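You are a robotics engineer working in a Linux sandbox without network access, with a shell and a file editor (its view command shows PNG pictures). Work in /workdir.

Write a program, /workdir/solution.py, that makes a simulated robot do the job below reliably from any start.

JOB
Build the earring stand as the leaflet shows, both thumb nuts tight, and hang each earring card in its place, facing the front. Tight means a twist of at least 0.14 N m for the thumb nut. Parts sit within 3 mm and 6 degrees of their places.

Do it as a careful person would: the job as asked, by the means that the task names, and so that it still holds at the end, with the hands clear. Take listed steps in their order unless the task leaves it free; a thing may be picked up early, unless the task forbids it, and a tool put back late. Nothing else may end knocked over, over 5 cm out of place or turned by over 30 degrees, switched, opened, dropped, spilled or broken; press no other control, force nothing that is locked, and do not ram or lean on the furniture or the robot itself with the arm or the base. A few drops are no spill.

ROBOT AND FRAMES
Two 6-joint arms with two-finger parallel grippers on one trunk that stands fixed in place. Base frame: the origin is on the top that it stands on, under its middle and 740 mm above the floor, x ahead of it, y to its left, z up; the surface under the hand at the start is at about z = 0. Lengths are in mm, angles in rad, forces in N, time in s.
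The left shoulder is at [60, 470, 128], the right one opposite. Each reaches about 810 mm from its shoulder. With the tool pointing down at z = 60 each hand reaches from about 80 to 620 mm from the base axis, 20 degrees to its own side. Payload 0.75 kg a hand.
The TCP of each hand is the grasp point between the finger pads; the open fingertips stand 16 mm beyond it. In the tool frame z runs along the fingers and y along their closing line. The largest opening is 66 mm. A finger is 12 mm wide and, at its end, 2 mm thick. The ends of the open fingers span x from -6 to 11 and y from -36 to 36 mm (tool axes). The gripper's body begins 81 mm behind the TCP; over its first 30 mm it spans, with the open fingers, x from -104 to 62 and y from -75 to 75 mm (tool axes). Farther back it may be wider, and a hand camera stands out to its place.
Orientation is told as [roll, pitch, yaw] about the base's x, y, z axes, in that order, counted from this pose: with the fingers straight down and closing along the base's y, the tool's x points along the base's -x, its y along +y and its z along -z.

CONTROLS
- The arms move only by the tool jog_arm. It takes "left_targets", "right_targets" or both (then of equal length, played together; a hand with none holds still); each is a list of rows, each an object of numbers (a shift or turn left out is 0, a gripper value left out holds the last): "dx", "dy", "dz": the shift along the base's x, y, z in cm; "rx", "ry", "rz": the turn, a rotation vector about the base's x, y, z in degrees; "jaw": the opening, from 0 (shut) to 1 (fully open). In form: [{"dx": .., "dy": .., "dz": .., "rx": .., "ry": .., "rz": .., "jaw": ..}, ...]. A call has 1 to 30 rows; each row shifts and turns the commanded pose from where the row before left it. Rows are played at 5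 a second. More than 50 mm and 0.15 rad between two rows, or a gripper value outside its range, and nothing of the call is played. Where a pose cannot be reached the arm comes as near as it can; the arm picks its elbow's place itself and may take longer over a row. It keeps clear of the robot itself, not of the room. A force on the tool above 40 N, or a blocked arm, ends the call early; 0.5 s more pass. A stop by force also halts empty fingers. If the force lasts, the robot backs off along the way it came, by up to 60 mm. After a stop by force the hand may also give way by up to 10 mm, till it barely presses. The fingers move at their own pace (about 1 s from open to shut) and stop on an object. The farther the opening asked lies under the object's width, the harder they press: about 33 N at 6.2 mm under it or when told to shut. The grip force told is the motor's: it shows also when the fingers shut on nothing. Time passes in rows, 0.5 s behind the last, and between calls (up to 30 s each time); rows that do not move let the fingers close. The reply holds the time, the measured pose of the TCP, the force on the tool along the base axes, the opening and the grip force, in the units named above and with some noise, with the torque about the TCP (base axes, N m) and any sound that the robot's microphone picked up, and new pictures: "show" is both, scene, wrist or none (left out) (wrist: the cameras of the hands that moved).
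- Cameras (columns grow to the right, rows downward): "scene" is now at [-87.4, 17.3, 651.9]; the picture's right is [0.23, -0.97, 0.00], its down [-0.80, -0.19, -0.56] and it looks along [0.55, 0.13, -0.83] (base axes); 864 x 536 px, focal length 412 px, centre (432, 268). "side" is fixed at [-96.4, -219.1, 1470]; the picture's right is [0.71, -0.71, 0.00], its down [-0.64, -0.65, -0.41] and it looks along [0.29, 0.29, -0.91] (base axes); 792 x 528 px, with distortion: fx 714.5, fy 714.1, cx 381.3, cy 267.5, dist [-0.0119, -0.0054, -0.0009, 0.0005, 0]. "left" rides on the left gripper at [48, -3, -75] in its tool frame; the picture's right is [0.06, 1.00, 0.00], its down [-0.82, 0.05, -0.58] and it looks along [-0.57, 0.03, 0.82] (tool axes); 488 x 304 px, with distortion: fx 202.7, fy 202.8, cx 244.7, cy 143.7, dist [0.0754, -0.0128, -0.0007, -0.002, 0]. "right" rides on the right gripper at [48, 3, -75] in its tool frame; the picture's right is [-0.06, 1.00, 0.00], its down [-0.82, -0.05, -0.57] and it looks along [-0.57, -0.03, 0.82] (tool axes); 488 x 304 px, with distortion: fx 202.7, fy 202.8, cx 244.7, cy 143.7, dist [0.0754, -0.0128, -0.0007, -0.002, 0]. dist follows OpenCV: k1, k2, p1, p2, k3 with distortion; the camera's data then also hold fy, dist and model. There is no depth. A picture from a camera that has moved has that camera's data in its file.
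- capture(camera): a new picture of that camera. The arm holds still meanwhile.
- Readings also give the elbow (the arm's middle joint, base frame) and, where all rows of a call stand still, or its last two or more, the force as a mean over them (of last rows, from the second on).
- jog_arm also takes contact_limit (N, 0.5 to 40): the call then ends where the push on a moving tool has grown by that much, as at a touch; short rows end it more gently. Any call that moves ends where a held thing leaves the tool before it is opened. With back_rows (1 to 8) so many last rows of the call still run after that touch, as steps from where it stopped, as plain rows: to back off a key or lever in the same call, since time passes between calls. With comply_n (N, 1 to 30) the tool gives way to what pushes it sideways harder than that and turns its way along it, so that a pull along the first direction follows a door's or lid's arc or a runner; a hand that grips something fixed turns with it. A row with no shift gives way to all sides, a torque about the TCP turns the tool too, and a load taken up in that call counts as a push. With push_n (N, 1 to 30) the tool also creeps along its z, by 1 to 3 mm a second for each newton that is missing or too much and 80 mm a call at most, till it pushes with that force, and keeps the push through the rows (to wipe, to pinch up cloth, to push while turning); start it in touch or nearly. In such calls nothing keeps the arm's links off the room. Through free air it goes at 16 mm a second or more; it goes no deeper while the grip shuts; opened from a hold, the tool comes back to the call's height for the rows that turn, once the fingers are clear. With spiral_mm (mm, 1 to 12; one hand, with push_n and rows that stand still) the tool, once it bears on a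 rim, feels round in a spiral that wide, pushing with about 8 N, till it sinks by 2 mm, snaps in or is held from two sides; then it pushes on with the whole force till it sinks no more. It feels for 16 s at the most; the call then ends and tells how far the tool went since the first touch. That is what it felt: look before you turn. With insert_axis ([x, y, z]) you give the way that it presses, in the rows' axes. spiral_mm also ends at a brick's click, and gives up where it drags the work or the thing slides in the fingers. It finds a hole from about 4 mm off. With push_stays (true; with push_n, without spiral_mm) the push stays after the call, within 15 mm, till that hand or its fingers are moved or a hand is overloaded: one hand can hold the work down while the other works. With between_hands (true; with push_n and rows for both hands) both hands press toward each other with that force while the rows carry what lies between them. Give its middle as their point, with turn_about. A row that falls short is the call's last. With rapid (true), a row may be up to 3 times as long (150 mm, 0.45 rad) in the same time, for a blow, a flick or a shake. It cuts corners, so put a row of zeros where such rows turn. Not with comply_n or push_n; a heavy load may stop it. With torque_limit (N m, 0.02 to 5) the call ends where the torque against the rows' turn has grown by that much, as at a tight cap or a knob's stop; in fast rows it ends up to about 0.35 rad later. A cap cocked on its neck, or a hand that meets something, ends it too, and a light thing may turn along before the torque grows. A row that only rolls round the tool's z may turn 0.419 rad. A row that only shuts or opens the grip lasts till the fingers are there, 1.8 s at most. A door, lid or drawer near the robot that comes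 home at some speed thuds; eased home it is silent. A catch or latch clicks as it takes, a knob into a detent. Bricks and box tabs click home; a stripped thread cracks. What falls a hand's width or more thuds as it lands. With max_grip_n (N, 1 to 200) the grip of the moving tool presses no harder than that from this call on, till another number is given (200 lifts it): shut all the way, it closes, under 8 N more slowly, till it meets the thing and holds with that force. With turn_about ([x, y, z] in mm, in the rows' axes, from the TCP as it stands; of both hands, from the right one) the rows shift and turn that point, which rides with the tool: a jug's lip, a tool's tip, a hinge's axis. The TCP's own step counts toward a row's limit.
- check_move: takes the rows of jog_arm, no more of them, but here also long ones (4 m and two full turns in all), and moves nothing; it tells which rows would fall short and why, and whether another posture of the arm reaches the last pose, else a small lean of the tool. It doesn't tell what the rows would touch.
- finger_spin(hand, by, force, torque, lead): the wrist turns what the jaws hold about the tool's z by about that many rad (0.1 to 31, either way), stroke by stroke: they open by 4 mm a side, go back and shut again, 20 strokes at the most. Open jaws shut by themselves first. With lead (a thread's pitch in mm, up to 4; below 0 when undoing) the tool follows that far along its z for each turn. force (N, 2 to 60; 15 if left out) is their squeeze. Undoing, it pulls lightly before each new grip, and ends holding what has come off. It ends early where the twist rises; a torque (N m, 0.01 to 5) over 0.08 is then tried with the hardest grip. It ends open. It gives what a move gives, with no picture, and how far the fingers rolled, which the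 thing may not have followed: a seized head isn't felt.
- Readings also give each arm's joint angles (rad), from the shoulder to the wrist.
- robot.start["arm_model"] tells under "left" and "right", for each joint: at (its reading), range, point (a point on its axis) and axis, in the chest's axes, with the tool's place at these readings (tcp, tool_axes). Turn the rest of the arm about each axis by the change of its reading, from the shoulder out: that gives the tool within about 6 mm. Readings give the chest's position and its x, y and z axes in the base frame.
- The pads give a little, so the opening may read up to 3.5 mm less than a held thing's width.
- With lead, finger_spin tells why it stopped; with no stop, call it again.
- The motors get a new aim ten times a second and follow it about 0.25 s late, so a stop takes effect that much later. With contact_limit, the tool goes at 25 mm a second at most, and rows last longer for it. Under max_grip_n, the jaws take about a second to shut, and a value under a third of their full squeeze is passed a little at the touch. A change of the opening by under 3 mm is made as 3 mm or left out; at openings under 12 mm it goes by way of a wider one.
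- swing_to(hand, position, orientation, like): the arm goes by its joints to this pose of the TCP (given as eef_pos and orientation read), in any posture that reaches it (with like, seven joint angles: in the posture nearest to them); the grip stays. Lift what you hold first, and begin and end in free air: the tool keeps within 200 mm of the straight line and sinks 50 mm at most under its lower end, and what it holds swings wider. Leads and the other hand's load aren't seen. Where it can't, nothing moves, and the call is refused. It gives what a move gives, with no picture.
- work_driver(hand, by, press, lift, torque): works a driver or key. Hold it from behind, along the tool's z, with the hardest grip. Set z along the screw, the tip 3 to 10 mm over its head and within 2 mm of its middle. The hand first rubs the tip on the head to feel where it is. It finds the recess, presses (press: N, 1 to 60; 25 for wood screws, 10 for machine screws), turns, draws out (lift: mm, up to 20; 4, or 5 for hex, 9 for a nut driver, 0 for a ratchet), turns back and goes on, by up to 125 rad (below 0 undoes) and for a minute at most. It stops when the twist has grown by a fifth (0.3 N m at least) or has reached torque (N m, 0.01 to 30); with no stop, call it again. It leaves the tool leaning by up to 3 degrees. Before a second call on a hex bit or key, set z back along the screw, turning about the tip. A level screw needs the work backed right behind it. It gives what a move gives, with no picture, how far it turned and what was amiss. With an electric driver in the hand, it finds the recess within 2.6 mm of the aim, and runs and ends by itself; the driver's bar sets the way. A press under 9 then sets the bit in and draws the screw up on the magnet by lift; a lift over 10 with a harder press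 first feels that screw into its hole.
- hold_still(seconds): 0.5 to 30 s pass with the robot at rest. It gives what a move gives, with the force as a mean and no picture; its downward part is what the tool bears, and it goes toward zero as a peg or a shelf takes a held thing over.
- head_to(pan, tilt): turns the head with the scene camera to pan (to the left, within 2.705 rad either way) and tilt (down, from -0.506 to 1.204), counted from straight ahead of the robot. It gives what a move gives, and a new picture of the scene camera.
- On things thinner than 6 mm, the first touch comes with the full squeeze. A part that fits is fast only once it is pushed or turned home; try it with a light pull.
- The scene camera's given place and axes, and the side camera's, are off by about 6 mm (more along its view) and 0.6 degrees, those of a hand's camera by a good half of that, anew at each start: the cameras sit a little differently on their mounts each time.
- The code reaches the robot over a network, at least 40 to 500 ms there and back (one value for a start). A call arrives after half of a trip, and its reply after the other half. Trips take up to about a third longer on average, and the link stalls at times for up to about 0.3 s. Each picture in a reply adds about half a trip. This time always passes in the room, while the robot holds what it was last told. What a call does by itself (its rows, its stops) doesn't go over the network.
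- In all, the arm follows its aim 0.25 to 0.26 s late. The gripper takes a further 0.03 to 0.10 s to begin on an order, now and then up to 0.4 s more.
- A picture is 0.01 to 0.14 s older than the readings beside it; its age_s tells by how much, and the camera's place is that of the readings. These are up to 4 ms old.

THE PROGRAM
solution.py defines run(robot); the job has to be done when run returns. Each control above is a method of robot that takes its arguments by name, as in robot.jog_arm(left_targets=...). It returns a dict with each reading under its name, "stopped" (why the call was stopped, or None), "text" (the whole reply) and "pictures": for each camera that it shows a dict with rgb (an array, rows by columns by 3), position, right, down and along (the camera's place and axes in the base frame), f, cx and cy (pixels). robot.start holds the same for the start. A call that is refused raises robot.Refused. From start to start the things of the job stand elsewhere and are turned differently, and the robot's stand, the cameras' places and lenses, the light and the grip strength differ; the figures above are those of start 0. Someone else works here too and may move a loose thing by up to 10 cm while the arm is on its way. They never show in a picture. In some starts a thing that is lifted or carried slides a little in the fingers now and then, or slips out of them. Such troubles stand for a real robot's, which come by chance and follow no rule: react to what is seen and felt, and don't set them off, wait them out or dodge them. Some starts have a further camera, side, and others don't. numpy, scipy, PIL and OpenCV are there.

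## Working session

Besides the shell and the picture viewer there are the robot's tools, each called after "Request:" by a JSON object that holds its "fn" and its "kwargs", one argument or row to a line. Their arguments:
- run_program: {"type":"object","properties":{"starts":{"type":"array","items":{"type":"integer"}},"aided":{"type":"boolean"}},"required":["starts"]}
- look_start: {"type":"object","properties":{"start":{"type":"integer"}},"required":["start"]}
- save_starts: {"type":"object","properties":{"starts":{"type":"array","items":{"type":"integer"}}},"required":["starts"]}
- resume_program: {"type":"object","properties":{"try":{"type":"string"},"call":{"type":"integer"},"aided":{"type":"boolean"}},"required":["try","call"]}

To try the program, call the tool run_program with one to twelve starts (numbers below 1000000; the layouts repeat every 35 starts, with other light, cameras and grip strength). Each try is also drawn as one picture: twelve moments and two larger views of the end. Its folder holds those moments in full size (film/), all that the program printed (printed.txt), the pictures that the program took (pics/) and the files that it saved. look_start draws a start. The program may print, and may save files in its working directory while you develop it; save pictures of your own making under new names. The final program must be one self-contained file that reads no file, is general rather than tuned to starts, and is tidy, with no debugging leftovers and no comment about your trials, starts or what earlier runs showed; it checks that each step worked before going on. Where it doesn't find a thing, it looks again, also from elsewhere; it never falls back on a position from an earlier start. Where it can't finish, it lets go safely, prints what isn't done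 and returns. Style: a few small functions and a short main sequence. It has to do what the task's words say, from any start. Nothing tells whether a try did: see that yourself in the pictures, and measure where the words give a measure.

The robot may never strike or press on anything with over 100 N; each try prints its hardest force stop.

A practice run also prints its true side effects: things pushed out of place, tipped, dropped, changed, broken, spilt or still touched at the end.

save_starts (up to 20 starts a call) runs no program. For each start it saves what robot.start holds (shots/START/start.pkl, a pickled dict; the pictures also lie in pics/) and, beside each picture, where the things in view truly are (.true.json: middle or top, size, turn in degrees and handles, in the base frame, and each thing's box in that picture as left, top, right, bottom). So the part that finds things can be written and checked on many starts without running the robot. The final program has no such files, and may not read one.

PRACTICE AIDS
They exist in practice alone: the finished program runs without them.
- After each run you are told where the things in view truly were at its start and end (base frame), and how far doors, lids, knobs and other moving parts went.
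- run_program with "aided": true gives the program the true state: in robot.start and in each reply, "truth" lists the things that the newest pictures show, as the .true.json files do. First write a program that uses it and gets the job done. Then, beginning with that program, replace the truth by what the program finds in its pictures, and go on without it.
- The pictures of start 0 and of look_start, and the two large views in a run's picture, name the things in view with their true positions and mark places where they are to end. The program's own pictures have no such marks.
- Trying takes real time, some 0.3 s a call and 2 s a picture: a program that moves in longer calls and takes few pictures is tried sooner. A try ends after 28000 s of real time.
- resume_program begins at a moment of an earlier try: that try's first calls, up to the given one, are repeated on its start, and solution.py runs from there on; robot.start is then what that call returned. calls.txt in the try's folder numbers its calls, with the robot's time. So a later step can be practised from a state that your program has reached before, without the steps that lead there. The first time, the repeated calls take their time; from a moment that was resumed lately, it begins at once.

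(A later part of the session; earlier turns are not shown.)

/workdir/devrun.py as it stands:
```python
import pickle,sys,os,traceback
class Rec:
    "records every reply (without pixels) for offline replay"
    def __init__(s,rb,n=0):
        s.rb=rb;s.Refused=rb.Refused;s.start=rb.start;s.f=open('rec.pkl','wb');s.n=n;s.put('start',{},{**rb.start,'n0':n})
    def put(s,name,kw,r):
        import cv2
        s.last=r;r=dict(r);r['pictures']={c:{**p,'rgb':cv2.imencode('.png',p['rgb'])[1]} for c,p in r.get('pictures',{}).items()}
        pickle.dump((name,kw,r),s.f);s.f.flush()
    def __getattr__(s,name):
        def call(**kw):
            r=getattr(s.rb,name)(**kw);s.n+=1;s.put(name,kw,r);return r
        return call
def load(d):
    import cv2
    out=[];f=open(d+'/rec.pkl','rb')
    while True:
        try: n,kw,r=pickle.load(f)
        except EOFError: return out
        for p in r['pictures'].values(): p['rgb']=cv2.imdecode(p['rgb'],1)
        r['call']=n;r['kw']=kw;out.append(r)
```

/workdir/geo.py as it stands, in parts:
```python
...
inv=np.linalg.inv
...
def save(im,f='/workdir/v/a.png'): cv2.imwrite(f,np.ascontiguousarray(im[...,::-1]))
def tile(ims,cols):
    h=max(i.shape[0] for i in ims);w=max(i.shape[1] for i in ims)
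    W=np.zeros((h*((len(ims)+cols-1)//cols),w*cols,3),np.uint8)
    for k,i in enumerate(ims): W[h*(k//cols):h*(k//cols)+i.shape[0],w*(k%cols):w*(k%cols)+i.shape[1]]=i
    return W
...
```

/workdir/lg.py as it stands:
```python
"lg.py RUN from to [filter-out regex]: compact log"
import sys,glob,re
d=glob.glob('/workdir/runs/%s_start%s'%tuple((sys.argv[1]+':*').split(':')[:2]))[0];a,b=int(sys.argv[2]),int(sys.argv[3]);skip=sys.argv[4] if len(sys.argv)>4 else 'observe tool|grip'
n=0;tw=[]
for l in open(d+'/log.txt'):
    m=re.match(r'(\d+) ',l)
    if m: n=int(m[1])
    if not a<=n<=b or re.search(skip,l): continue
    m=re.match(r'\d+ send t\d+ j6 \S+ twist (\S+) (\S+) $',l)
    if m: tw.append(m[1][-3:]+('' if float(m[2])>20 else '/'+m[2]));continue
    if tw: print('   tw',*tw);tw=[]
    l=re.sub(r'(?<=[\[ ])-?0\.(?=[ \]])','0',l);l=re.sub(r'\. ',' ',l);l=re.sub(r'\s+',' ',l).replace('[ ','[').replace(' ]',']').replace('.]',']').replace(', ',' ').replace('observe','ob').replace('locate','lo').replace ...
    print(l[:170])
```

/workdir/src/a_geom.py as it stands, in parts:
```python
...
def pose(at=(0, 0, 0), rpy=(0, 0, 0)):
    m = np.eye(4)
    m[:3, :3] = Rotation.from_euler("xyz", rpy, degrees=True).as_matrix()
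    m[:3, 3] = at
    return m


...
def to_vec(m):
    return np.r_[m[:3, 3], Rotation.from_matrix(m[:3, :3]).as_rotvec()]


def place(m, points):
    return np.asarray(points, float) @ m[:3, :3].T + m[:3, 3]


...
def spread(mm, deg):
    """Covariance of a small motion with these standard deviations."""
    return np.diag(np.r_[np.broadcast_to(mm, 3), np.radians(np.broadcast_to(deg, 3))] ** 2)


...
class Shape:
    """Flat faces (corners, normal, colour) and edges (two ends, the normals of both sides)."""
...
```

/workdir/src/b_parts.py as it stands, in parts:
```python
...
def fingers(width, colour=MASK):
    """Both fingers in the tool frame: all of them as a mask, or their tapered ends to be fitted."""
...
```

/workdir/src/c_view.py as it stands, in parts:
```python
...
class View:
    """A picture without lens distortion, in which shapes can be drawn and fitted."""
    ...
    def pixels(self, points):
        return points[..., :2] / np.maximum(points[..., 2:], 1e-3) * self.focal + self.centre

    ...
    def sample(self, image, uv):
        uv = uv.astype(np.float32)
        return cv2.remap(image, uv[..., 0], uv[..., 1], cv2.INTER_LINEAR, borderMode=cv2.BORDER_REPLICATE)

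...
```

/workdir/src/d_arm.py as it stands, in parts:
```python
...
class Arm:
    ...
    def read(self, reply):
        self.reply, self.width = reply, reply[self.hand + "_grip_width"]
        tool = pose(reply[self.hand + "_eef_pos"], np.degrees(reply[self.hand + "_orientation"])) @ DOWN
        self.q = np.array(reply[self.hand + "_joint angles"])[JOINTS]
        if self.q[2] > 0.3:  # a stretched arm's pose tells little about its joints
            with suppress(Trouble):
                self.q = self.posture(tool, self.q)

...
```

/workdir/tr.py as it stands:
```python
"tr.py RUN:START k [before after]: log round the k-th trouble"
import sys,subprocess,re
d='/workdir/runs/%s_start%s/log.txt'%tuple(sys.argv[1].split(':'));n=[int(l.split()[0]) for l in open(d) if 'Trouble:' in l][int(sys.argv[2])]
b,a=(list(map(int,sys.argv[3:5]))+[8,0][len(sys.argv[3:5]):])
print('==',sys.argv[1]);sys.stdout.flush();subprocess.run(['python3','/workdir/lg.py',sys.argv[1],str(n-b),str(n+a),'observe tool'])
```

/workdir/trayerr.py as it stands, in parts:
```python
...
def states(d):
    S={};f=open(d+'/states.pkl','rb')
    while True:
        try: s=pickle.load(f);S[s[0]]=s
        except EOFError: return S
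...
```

```bash
cd /workdir && export OMP_NUM_THREADS=1 OPENBLAS_NUM_THREADS=1 && python3 tr.py 039:42 0 4 0;  python3 tr.py 039:44 0 7 0; python3 tr.py 039:45 1 9 0; grep -h "observe tray" runs/03[89]_*/log.txt | awk '{print substr($4,1,3)}' | sort | uniq -c | tr '\n' ';'; python3 ov.py 039:42 404 493 c=2
```

```text
== 039:42
400 t773 r7 [125 -40 77] err [3.4 0 -3.5] [0.5 -0.2 -0.1] F [-0.5 -1.0 -1.1] w 27.7 
401 t774 r5 [166 2 145] err [0 -0.8 -0.6] [0.1 0.1 -0.1] F [0.3 -2.7 0.4] w 65.7 
402 ob tray 0.43 [-4.3 -5.2 -0.3] [0.8 0.1 -1.1] 
402 STEP 9 fit_card 
403 t777 r5 [126 14 87] err [0.8 0.3 -0.4] [0.1 -0.1 0.2] F [0.5 -0.4 -0.4] w 25.6 
404 ob tray 0.38 [0 0 0] [0 0 0] 
404 Trouble: the tray is not where it was 
== 039:44
396 t825 r5 [175 12 142] err [1 -0.7 -1.6] [0.2 -0.3 -0.2] F [0.8 -3.4 0.8] w 65.9 
397 ob tray 0.48 [-5.9 -2.4 -0.4] [-0.7 0.1 -1] 
397 STEP 9 fit_card 
398 t828 r5 [133 21 91] err [0.6 -0.8 0.1] [0 0 -0.1] F [-0.4 -0.4 0.5] w 26.0 
399 ob tray 0.49 [0.8 -2.5 0.9] [-0.5 -0.4 0.8] 
399 lo black tray True 0.49/63 [7.4 -1 0.1 1.6 0 0] 
400 t830 r2 [133 15 78] err [0.6 -0.6 0.1] [-0.3 -0.1 -0.3] F [-0.6 3.4 0.4] w 26.0 
401 t832 r2 [133 15 67] err [0.5 -0.3 -0.3] [-0.1 -0.1 0] F [-0.5 -0.6 0.7] w 26.0 
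402 grip (0 200) 8.5 24.2 
403 grip (26.0,) 25.6 0.1 
403 Trouble: the black is not between the fingers 
== 039:45
519 t1041 r4 [355 155 250] err [-0.8 0.2 1.4] [-0.1 -0.4 0.1] F [-1.7 1.2 -1.0] w 66.0 
520 ob stand 0.69 [-0.6 -0.1 0.3] [0 0 -0.4] 
520 lo sign stand True 0.87/168 [0 0.9 -0.2 0.9 0 -0.1] 
520 STEP 15 fit_card 
521 t1045 r17 [118 -108 98] err [1.7 -0.1 10.3] [-0.9 0 0] F [0.2 -1.4 0.4] w 26.0 
522 ob tray 0.45 [-1 -3.8 -0.5] [-0.1 0.1 0] 
522 lo teal tray True 0.71/53 [0.8 -3.2 0.2 4 0 -0.1] 
523 t1047 r3 [117 -111 79] err [0.7 -0.7 1.3] [-0.4 0.2 0.2] F [0.4 -1.2 0.6] w 26.0 
524 t1048 r2 [117 -108 64] err [0.8 2.1 -3.3] [0.5 0.1 0] F [0.2 1.2 -0.9] w 26.0 
525 t1049 r1 [116 -111 70] err [0.1 -1.3 2.6] [-0.3 -0.1 0] F [0.4 5.2 -0.2] w 26.0 
526 t1050 r1 [115 -110 63] err [-0.9 -0.1 -4.4] [0.2 0 0] F [0.8 -5.7 0.1] w 26.0 
527 grip (0 200) 8.5 27.3 
528 grip (26.0,) 25.4 0.1 
528 Trouble: the teal is not between the fingers 
    189 0.0;      1 0.2;     14 0.3;     72 0.4;    127 0.5;    194 0.6;    131 0.7;     48 0.8;      4 0.9;
```

View /workdir/v/a.png

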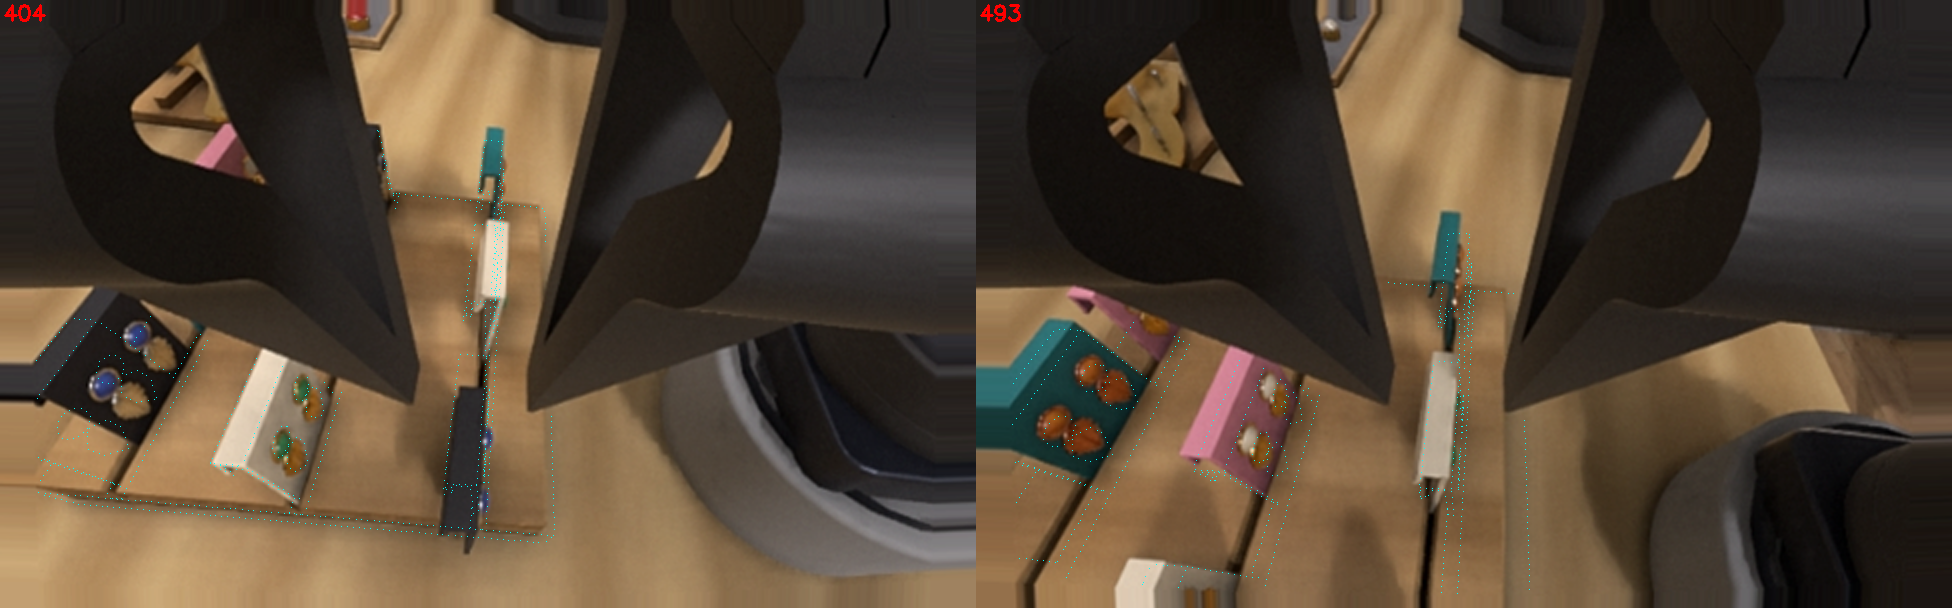

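```bash
cd /workdir && export OMP_NUM_THREADS=1 OPENBLAS_NUM_THREADS=1 && cat > t60.py <<'E'
"tray: board alone against board+cards, on the pictures before card grips"
from dev import *
from devrun import load
import re
SH={'base':BASE,'rack':RACK,'tray':TRAY,'side':SIDE,'rail':RAIL,'sign':SIGN,'nut':NUT,**CARDS};R=[]
for d in sorted(glob.glob('runs/039_start*'))[:11]:
    S={};f=open(d+'/states.pkl','rb')
    while True:
        try: s=pickle.load(f);S[s[0]]=s
        except EOFError: break
    L=load(d);t=open(d+'/log.txt').read()
    for n in [int(a) for a in re.findall(r'(\d+)   observe tray \S+ .*\n\d+ +(?:locate \w+ tray|Trouble: the tray|STEP)',t)]:
        if n not in S or 'left' not in L[n]['pictures']: continue
        _,cam,tl,w,parts=S[n];v=View(L[n]['pictures']['left']);v.pose=cam;T=[m for k,fr,m in parts if k=='tray'][0]
        B=lambda P:[(SH[k],inv(cam)@m) for k,fr,m in P if k in SH]+[(fingers(w),inv(cam)@tl)]
        cov=spread((2,2,1),(.4,.4,1));g=inv(cam)@T
        a=Fit(v,sum((SH[k].at(inv(T)@m) for k,fr,m in parts if fr=='tray'),Shape()),g,cov,B([p for p in parts if p[1]!='tray']))
        b=Fit(v,TRAY,g,cov,B([p for p in parts if p[0]!='tray']))
        e=to_vec(inv(a.pose)@b.pose);R.append([int(d[-2:]),n,a.share,b.share,b.count,*e[:3],*np.degrees(e[3:])])
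R=np.array(R);np.set_printoptions(suppress=True,precision=2,linewidth=150)
print(len(R));print(np.percentile(R[:,2:],[0,5,25,50,75,95,100],axis=0));print(R[np.argsort(R[:,3])[:4]]);print(R[np.argsort(R[:,2])[:5]])
E
python3 t60.py
```

```text
123
[[  0.22   0.22  84.    -5.57  -0.74  -0.95  -1.92  -0.87  -0.83]
 [  0.45   0.63 109.    -0.78  -0.14  -0.38  -1.08  -0.61  -0.41]
 [  0.56   0.71 139.5   -0.24   0.    -0.    -0.48  -0.09  -0.09]
 [  0.65   0.74 172.    -0.01   0.07   0.09  -0.21   0.     0.  ]
 [  0.69   0.78 226.5    0.01   0.2    0.4   -0.01   0.07   0.06]
 [  0.74   0.82 279.6    0.76   0.89   1.55   0.11   0.33   0.61]
 [  0.82   0.86 304.     2.4    2.1    2.65   0.85   0.94   1.09]]
[[  36.    646.      0.22    0.22  250.     -0.     -0.      0.      0.      0.      0.  ]
 [  42.    402.      0.43    0.26  109.     -0.01   -0.74    0.16    0.85   -0.25   -0.75]
 [  44.    397.      0.48    0.43   93.     -5.57    0.96    0.77   -0.76    0.33   -0.72]
 [  38.   1154.      0.6     0.6   255.      0.      0.      0.     -0.     -0.     -0.  ]]
[[ 36.   646.     0.22   0.22 250.    -0.    -0.     0.     0.     0.     0.  ]
 [ 42.   544.     0.34   0.65 120.    -0.46   1.5    2.65  -0.82   0.38  -0.06]
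 [ 42.   493.     0.37   0.79 101.     0.84   1.94   1.38  -0.61  -0.62   0.04]
 [ 42.   404.     0.37   0.72 212.    -0.05   2.1    0.33  -0.21   0.56   0.01]
 [ 42.   664.     0.38   0.75 142.    -0.53  -0.57   0.6   -0.42   0.94   1.09]]
```

```bash
cd /workdir && export OMP_NUM_THREADS=1 OPENBLAS_NUM_THREADS=1 && cat > t61.py <<'E'
"tray after a pull: board alone against board+cards, from a wide prior"
from dev import *
from devrun import load
import re
SH={'base':BASE,'rack':RACK,'tray':TRAY,'side':SIDE,'rail':RAIL,'sign':SIGN,'nut':NUT,**CARDS};R=[];rng=np.random.default_rng(0)
for d in sorted(glob.glob('runs/03[589]_start*')):
    if not os.path.exists(d+'/states.pkl'): continue
    S={};f=open(d+'/states.pkl','rb')
    while True:
        try: s=pickle.load(f);S[s[0]]=s
        except EOFError: break
    t=open(d+'/log.txt').read();ns=[int(a) for a in re.findall(r'(\d+)   observe tray \S+ .*\n\d+ STEP 9',t)]
    if not ns: continue
    L=load(d)
    for n in ns:
        _,cam,tl,w,parts=S[n];v=View(L[n]['pictures']['left']);v.pose=cam;T=[m for k,fr,m in parts if k=='tray'][0]
        B=lambda P:[(SH[k],inv(cam)@m) for k,fr,m in P if k in SH]+[(fingers(w),inv(cam)@tl)]
        cov=spread((7,7,1),(.4,.4,5));g=inv(cam)@T
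        a=Fit(v,sum((SH[k].at(inv(T)@m) for k,fr,m in parts if fr=='tray'),Shape()),g,cov,B([p for p in parts if p[1]!='tray']))
        b=Fit(v,TRAY,g,cov,B([p for p in parts if p[0]!='tray']))
        e=to_vec(inv(a.pose)@b.pose);R.append([int(d.split('start')[1]),n,a.share,b.share,b.count,*e[:3],np.degrees(e[5]),*to_vec(inv(g)@a.pose)[:2],np.degrees(to_vec(inv(g)@a.pose)[5])])
np.set_printoptions(suppress=True,precision=2,linewidth=150);print(np.array(R))
E
python3 t61.py
```

```text
[[ 28.   430.     0.61   0.7  106.    -1.24   0.36   0.22  -0.03   2.62   5.19  -0.81]
 [ 30.   420.     0.42   0.67 117.    -0.31  -0.13   0.78  -0.67   9.31   6.88   4.  ]
 [ 31.   416.     0.45   0.71 138.    -0.51  -0.03   1.27  -0.58  11.06   4.58   5.84]
 [ 32.   419.     0.45   0.62 103.     0.24   0.28  -0.14   0.5    3.93   6.37  -0.11]
 [ 33.   415.     0.48   0.66  93.     0.11   0.36   0.48   0.11   7.29   5.63   1.09]
 [ 34.   434.     0.48   0.68 160.    -0.61  -0.04   0.9   -0.9    8.91   3.38   5.28]
 [  7.   271.     0.66   0.53  82.    -0.8   -0.     0.53  -0.18   3.79   5.24   0.62]
 [  9.   407.     0.68   0.64 115.    -0.04   0.21  -0.27   0.06   4.79   5.95  -0.08]
 [ 22.    76.     0.66   0.69 102.     0.04   0.19   0.44  -0.01  -8.11   6.44   0.91]
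 [ 23.    66.     0.46   0.66 125.    -0.77   0.33   1.31  -0.65   5.39   3.58   1.33]
 [ 35.   547.     0.59   0.72 123.    -0.56   0.15   0.26  -0.03  -0.28   1.79   0.09]
 [ 36.   417.     0.62   0.66  96.     0.22   0.39   0.53   0.34   6.15   4.    -0.2 ]
 [ 37.   444.     0.62   0.7  115.     0.69   0.28  -0.53  -0.07  -6.01  -0.21  -0.18]
 [ 38.   501.     0.55   0.74 135.     0.58   0.55  -0.7   -0.06   5.78   1.03   0.54]
 [ 39.   438.     0.49   0.74 152.    -0.12   0.23   1.09  -0.18   5.22   2.45   1.92]
 [ 40.   404.     0.63   0.77 162.    -0.01   0.43  -0.01  -0.24   5.86   1.6    0.07]
 [ 41.   703.     0.54   0.71 110.    -1.07   0.55   0.89  -0.96   4.97   6.33   1.64]
 [ 42.   402.     0.43   0.6  106.     0.72   3.41  -0.39  -0.1    5.06   4.53   1.32]
 [ 43.   409.     0.66   0.75 141.    -0.18   0.02   0.68  -0.12   7.43   2.2   -0.1 ]
 [ 44.   397.     0.49   0.61  93.    -0.75   0.45   1.73  -0.45   6.17   5.5    0.66]
 [ 45.   453.     0.52   0.62 109.     0.73   0.94  -0.15   1.01   5.49   5.94  -0.04]]
```

```bash
cd /workdir && export OMP_NUM_THREADS=1 OPENBLAS_NUM_THREADS=1 && cat > carderr.py <<'E'
"carderr.py RUN: final card offsets (x,y,z,tilt) in the stand frame, using rails+sides+base for the frame"
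from dev import *
from devrun import load
def errs(T):
    by=lambda n:[t for t in T if t['name']==n];b=by('earring stand base')[0];S=pose(b['centre'][:2]+[0],(0,0,b['yaw']))
    P=np.array([b['centre']]+[t['centre'] for t in by('stepped side')]);Q=place(inv(S),P)
    M=np.array([(0,0,0)]+[(np.sign(q[0])*85,2,0) for q in Q[1:]]);d=(Q-M)[:,:2];a=np.mean(d[1:,1]/M[1:,0])*.6
    S=S@pose((*d.mean(0),0),(0,0,np.degrees(a)));L=by('earring card');C=place(inv(S),[t['centre'] for t in L]);out=[]
    for y,z in NOTCHES[2::-1]:
        for k in (-1,0,1):
            p=np.array((52*k,y-.5,z-1));i=norm(C-p,axis=1).argmin();out.append([*(C[i]-p),L[i]['tilt']])
    return np.array(out)
if __name__=='__main__':
  for d in sorted(glob.glob('runs/%s_*'%sys.argv[1])):
    L=load(d)
    try: E=errs(max([r['truth'] for r in L[-12:] if r.get('truth')][::-1],key=len))
    except Exception as e: continue
    print(d[5:],' | '.join(' '.join('%.1f'%v for v in E[:,j]) for j in range(2)),'|',*E[:,2].round().astype(int),'|',*E[:,3].astype(int))
E
python3 carderr.py 039; python3 lg.py 039:39 700 900 'observe|grip| l t' | tail -22; ls runs/039_start39/film | tail -4
```

```text
039_start35 0.6 -0.4 -2.3 1.1 0.1 0.2 -1.4 -0.3 -1.3 | -0.1 -0.1 -0.1 -0.2 -0.2 -0.2 -0.1 -0.2 -0.2 | 0 0 0 0 0 0 0 0 0 | 3 3 1 1 1 1 1 1 0
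039_start36 0.6 0.6 0.7 -1.5 0.6 1.7 -0.4 -0.4 0.7 | 0.6 -0.1 0.1 -0.3 -0.2 0.0 0.6 -0.2 0.0 | 0 0 0 0 0 0 0 0 0 | 1 1 1 2 1 1 1 1 0
039_start37 0.7 -0.2 1.9 0.6 -0.3 0.8 0.4 0.6 0.7 | -0.5 -0.4 0.6 -0.6 0.5 0.6 -0.6 0.4 0.5 | 0 0 0 0 0 0 0 0 0 | 1 1 1 1 1 1 0 0 0
039_start38 0.8 -2.1 -0.0 -1.3 -0.2 0.8 0.6 0.6 0.7 | -1.0 -0.5 -0.9 -0.1 -0.5 0.1 -0.1 -0.5 0.1 | 0 0 0 0 0 0 0 0 0 | 4 2 1 1 1 1 0 0 0
039_start39 -0.4 0.6 -1.4 -0.8 -0.8 1.2 2.7 0.7 0.7 | -0.6 0.2 -0.1 -0.6 0.2 -0.1 -0.5 -0.8 -0.1 | 0 0 0 0 0 0 0 0 0 | 3 2 1 2 2 1 1 1 0
039_start40 0.7 0.7 -1.2 -0.1 -1.1 -0.0 1.1 -1.8 1.2 | -0.4 0.2 0.8 -0.5 0.1 0.8 0.5 0.1 0.8 | 0 0 0 0 0 0 0 0 0 | 1 1 1 1 1 1 0 0 0
039_start41 -2.7 -54.7 -106.7 -2.7 -54.7 -106.7 -2.7 -54.7 -106.7 | -2.0 -2.0 -2.0 36.0 36.0 36.0 74.0 74.0 74.0 | 38 38 38 66 66 66 94 94 94 | 27 27 27 27 27 27 27 27 27
039_start42 -1.5 0.8 -1.1 0.8 1.0 0.1 -0.1 0.1 0.3 | -0.1 0.9 1.2 0.6 0.8 1.0 -0.4 -0.2 0.9 | 0 0 0 0 0 0 0 0 0 | 1 1 1 1 1 1 1 1 0
039_start43 -1.2 1.9 0.9 0.5 0.2 0.2 -0.3 -0.3 -0.3 | 0.9 0.5 0.3 -0.5 0.4 0.5 -0.4 -0.4 -0.4 | 0 0 0 0 0 0 0 0 0 | 1 1 1 1 1 1 0 0 0
039_start44 1.2 -0.7 0.3 1.5 0.5 0.6 0.8 -0.2 0.8 | 0.2 -0.1 -0.5 0.1 -0.2 -0.6 0.1 -0.2 -0.6 | 0 0 0 0 0 0 0 0 0 | 3 3 1 2 2 1 1 1 0
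039_start45 -1.4 -0.1 -0.6 -1.1 1.5 0.9 -1.7 -0.3 -0.9 | -0.4 -0.5 -0.2 -0.5 0.1 0.5 -0.3 -0.4 -0.1 | 0 0 0 0 0 0 0 0 0 | 2 1 1 1 1 1 0 0 0
039_start53 340.9 316.5 264.5 340.9 288.9 264.5 340.9 288.9 236.9 | -206.3 -157.6 -157.6 -168.3 -168.3 -119.6 -130.3 -130.3 -130.3 | -86 -86 -86 -58 -58 -58 -30 -30 -30 | 2 2 2 2 2 2 2 2 2
701 lo teal stand True 0.74/86 [0.2 0 0.3 0.5 0.2 0] 
701 lo cream stand True 0.63/77 [0.1 0.1 0.4 -2.3 0 0.1] 
701 lo teal stand True 0.76/91 [0 0.3 0.2 0.4 -0.1 0] 
701 STEP 28 straighten_sign 
703 lo sign stand True 0.91/168 [0 -0.2 0.1 -0.3 0 0] 
703 STEP 29 let_go 
08_792s.png
09_922s.png
10_1077s.png
11_1231s.png
```

```bash
cd /workdir && export OMP_NUM_THREADS=1 OPENBLAS_NUM_THREADS=1 && cat > t62.py <<'E'
from carderr import *
D=[]
for d in sorted(glob.glob('runs/039_*')):
    if not os.path.exists(d+'/cp_29.pkl'): continue
    L=load(d);E=errs(max([r['truth'] for r in L[-12:] if r.get('truth')][::-1],key=len));c=pickle.load(open(d+'/cp_29.pkl','rb'))[1]
    M={(round(p.seat[1,3]),round(p.seat[0,3])):(inv(p.seat)@p.at)[0,3] for p in c.parts if p.name in CARDS}
    m=np.array([M[y,52*k] for y,z in NOTCHES[2::-1] for k in (-1,0,1)]);D.append(E[:,0]-m);print(d[-2:],m.round(1),(E[:,0]-m).round(1))
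D=np.array(D);print(D.mean(0).round(2),D.std(0).round(2))
E
python3 t62.py; python3 - <<'E'
import cv2,glob,numpy as np
f=sorted(glob.glob('/workdir/runs/039_start39/film/*'));print(f[-3:])
im=cv2.imread('/workdir/runs/039_start39/film.png');print(im.shape)
cv2.imwrite('/workdir/v/a.png',im[int(im.shape[0]*.55):])
E
```

```text
35 [ 0.9 -0.4 -2.1  1.6 -0.  -0.1 -1.3  0.1 -0.9] [-0.3  0.  -0.3 -0.5  0.2  0.3 -0.  -0.5 -0.4]
36 [ 0.7  1.3  0.8 -1.3  0.6  1.3 -1.   0.   0.1] [-0.1 -0.7 -0.1 -0.2  0.   0.4  0.6 -0.4  0.6]
37 [-0.2 -0.3  1.   0.2 -0.4  0.2  0.1  0.5  0.1] [0.9 0.1 1.  0.3 0.1 0.6 0.4 0.1 0.6]
38 [ 1.1 -1.7 -0.2 -1.1 -0.1  0.5  0.1  0.7  0.4] [-0.2 -0.4  0.2 -0.3 -0.2  0.3  0.4 -0.1  0.2]
39 [-0.5  1.4 -1.9 -0.6 -0.8  1.2  2.   0.9  0.4] [ 0.2 -0.7  0.5 -0.3 -0.  -0.   0.7 -0.2  0.3]
40 [ 1.4  0.3 -1.9  0.  -0.7 -0.5  0.7 -1.4  1.6] [-0.6  0.5  0.7 -0.1 -0.3  0.5  0.4 -0.4 -0.4]
42 [-0.7  0.9 -1.6  1.4  0.9 -0.1 -0.5 -0.2  0.3] [-0.8 -0.1  0.5 -0.6  0.1  0.3  0.4  0.3  0. ]
43 [-1.3  1.5  0.3  0.8  0.4  0.3  0.1 -0.3  0. ] [ 0.1  0.4  0.6 -0.3 -0.2 -0.1 -0.4  0.  -0.3]
44 [ 0.8 -0.9  0.6  1.3  0.1  0.   0.7 -0.1  1. ] [ 0.5  0.2 -0.3  0.2  0.5  0.5  0.  -0.1 -0.1]
45 [-1.8 -0.6 -1.  -0.6  0.9  0.2 -1.7  0.2 -0.9] [ 0.4  0.6  0.3 -0.4  0.6  0.7  0.1 -0.5 -0. ]
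[ 0.   -0.02  0.32 -0.2   0.08  0.35  0.26 -0.17  0.05] [0.49 0.45 0.4  0.28 0.28 0.25 0.31 0.27 0.35]
['/workdir/runs/039_start39/film/09_922s.png', '/workdir/runs/039_start39/film/10_1077s.png', '/workdir/runs/039_start39/film/11_1231s.png']
(1000, 1280, 3)
```

View /workdir/v/a.png

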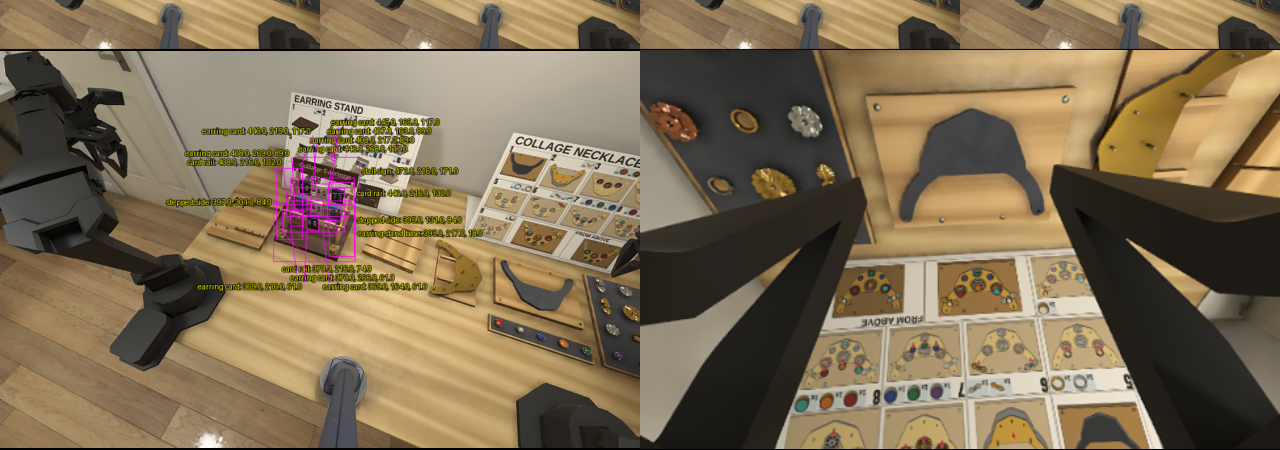

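```bash
cd /workdir && export OMP_NUM_THREADS=1 OPENBLAS_NUM_THREADS=1 && cat > t63.py <<'E'
from dev import *
from devrun import load
import re
ims=[]
for d in sorted(glob.glob('runs/039_*')):
    if not os.path.exists(d+'/cp_29.pkl'): continue
    S={};f=open(d+'/states.pkl','rb')
    while True:
        try: s=pickle.load(f);S[s[0]]=s
        except EOFError: break
    L=load(d);n=int(re.findall(r'(\d+)   locate sign stand',open(d+'/log.txt').read())[-1]);_,cam,tl,w,parts=S[n]
    v=View(L[n]['pictures']['left']);m=[m for k,fr,m in parts if k=='sign'][0];B=[m for k,fr,m in parts if k=='base'][0]
    side=np.sign(place(inv(m),cam[:3,3])[1]);front=place(inv(B),cam[:3,3])[1]<78
    X,Z=np.meshgrid(np.linspace(100,-100,400)*side,np.linspace(48,-2,100));uv=v.pixels(place(inv(cam)@m,np.stack([X,0*X+1.5*side,Z],-1)))
    im=np.clip(v.sample(v.rgb,uv)*1.5,0,255).astype(np.uint8);cv2.putText(im,'%s face%+d %s'%(d[-2:],side,'front' if front else 'back'),(3,14),0,.5,(0,255,255),1);ims.append(im)
save(tile(ims,3))
E
python3 t63.py
```

```text
(no output)
```

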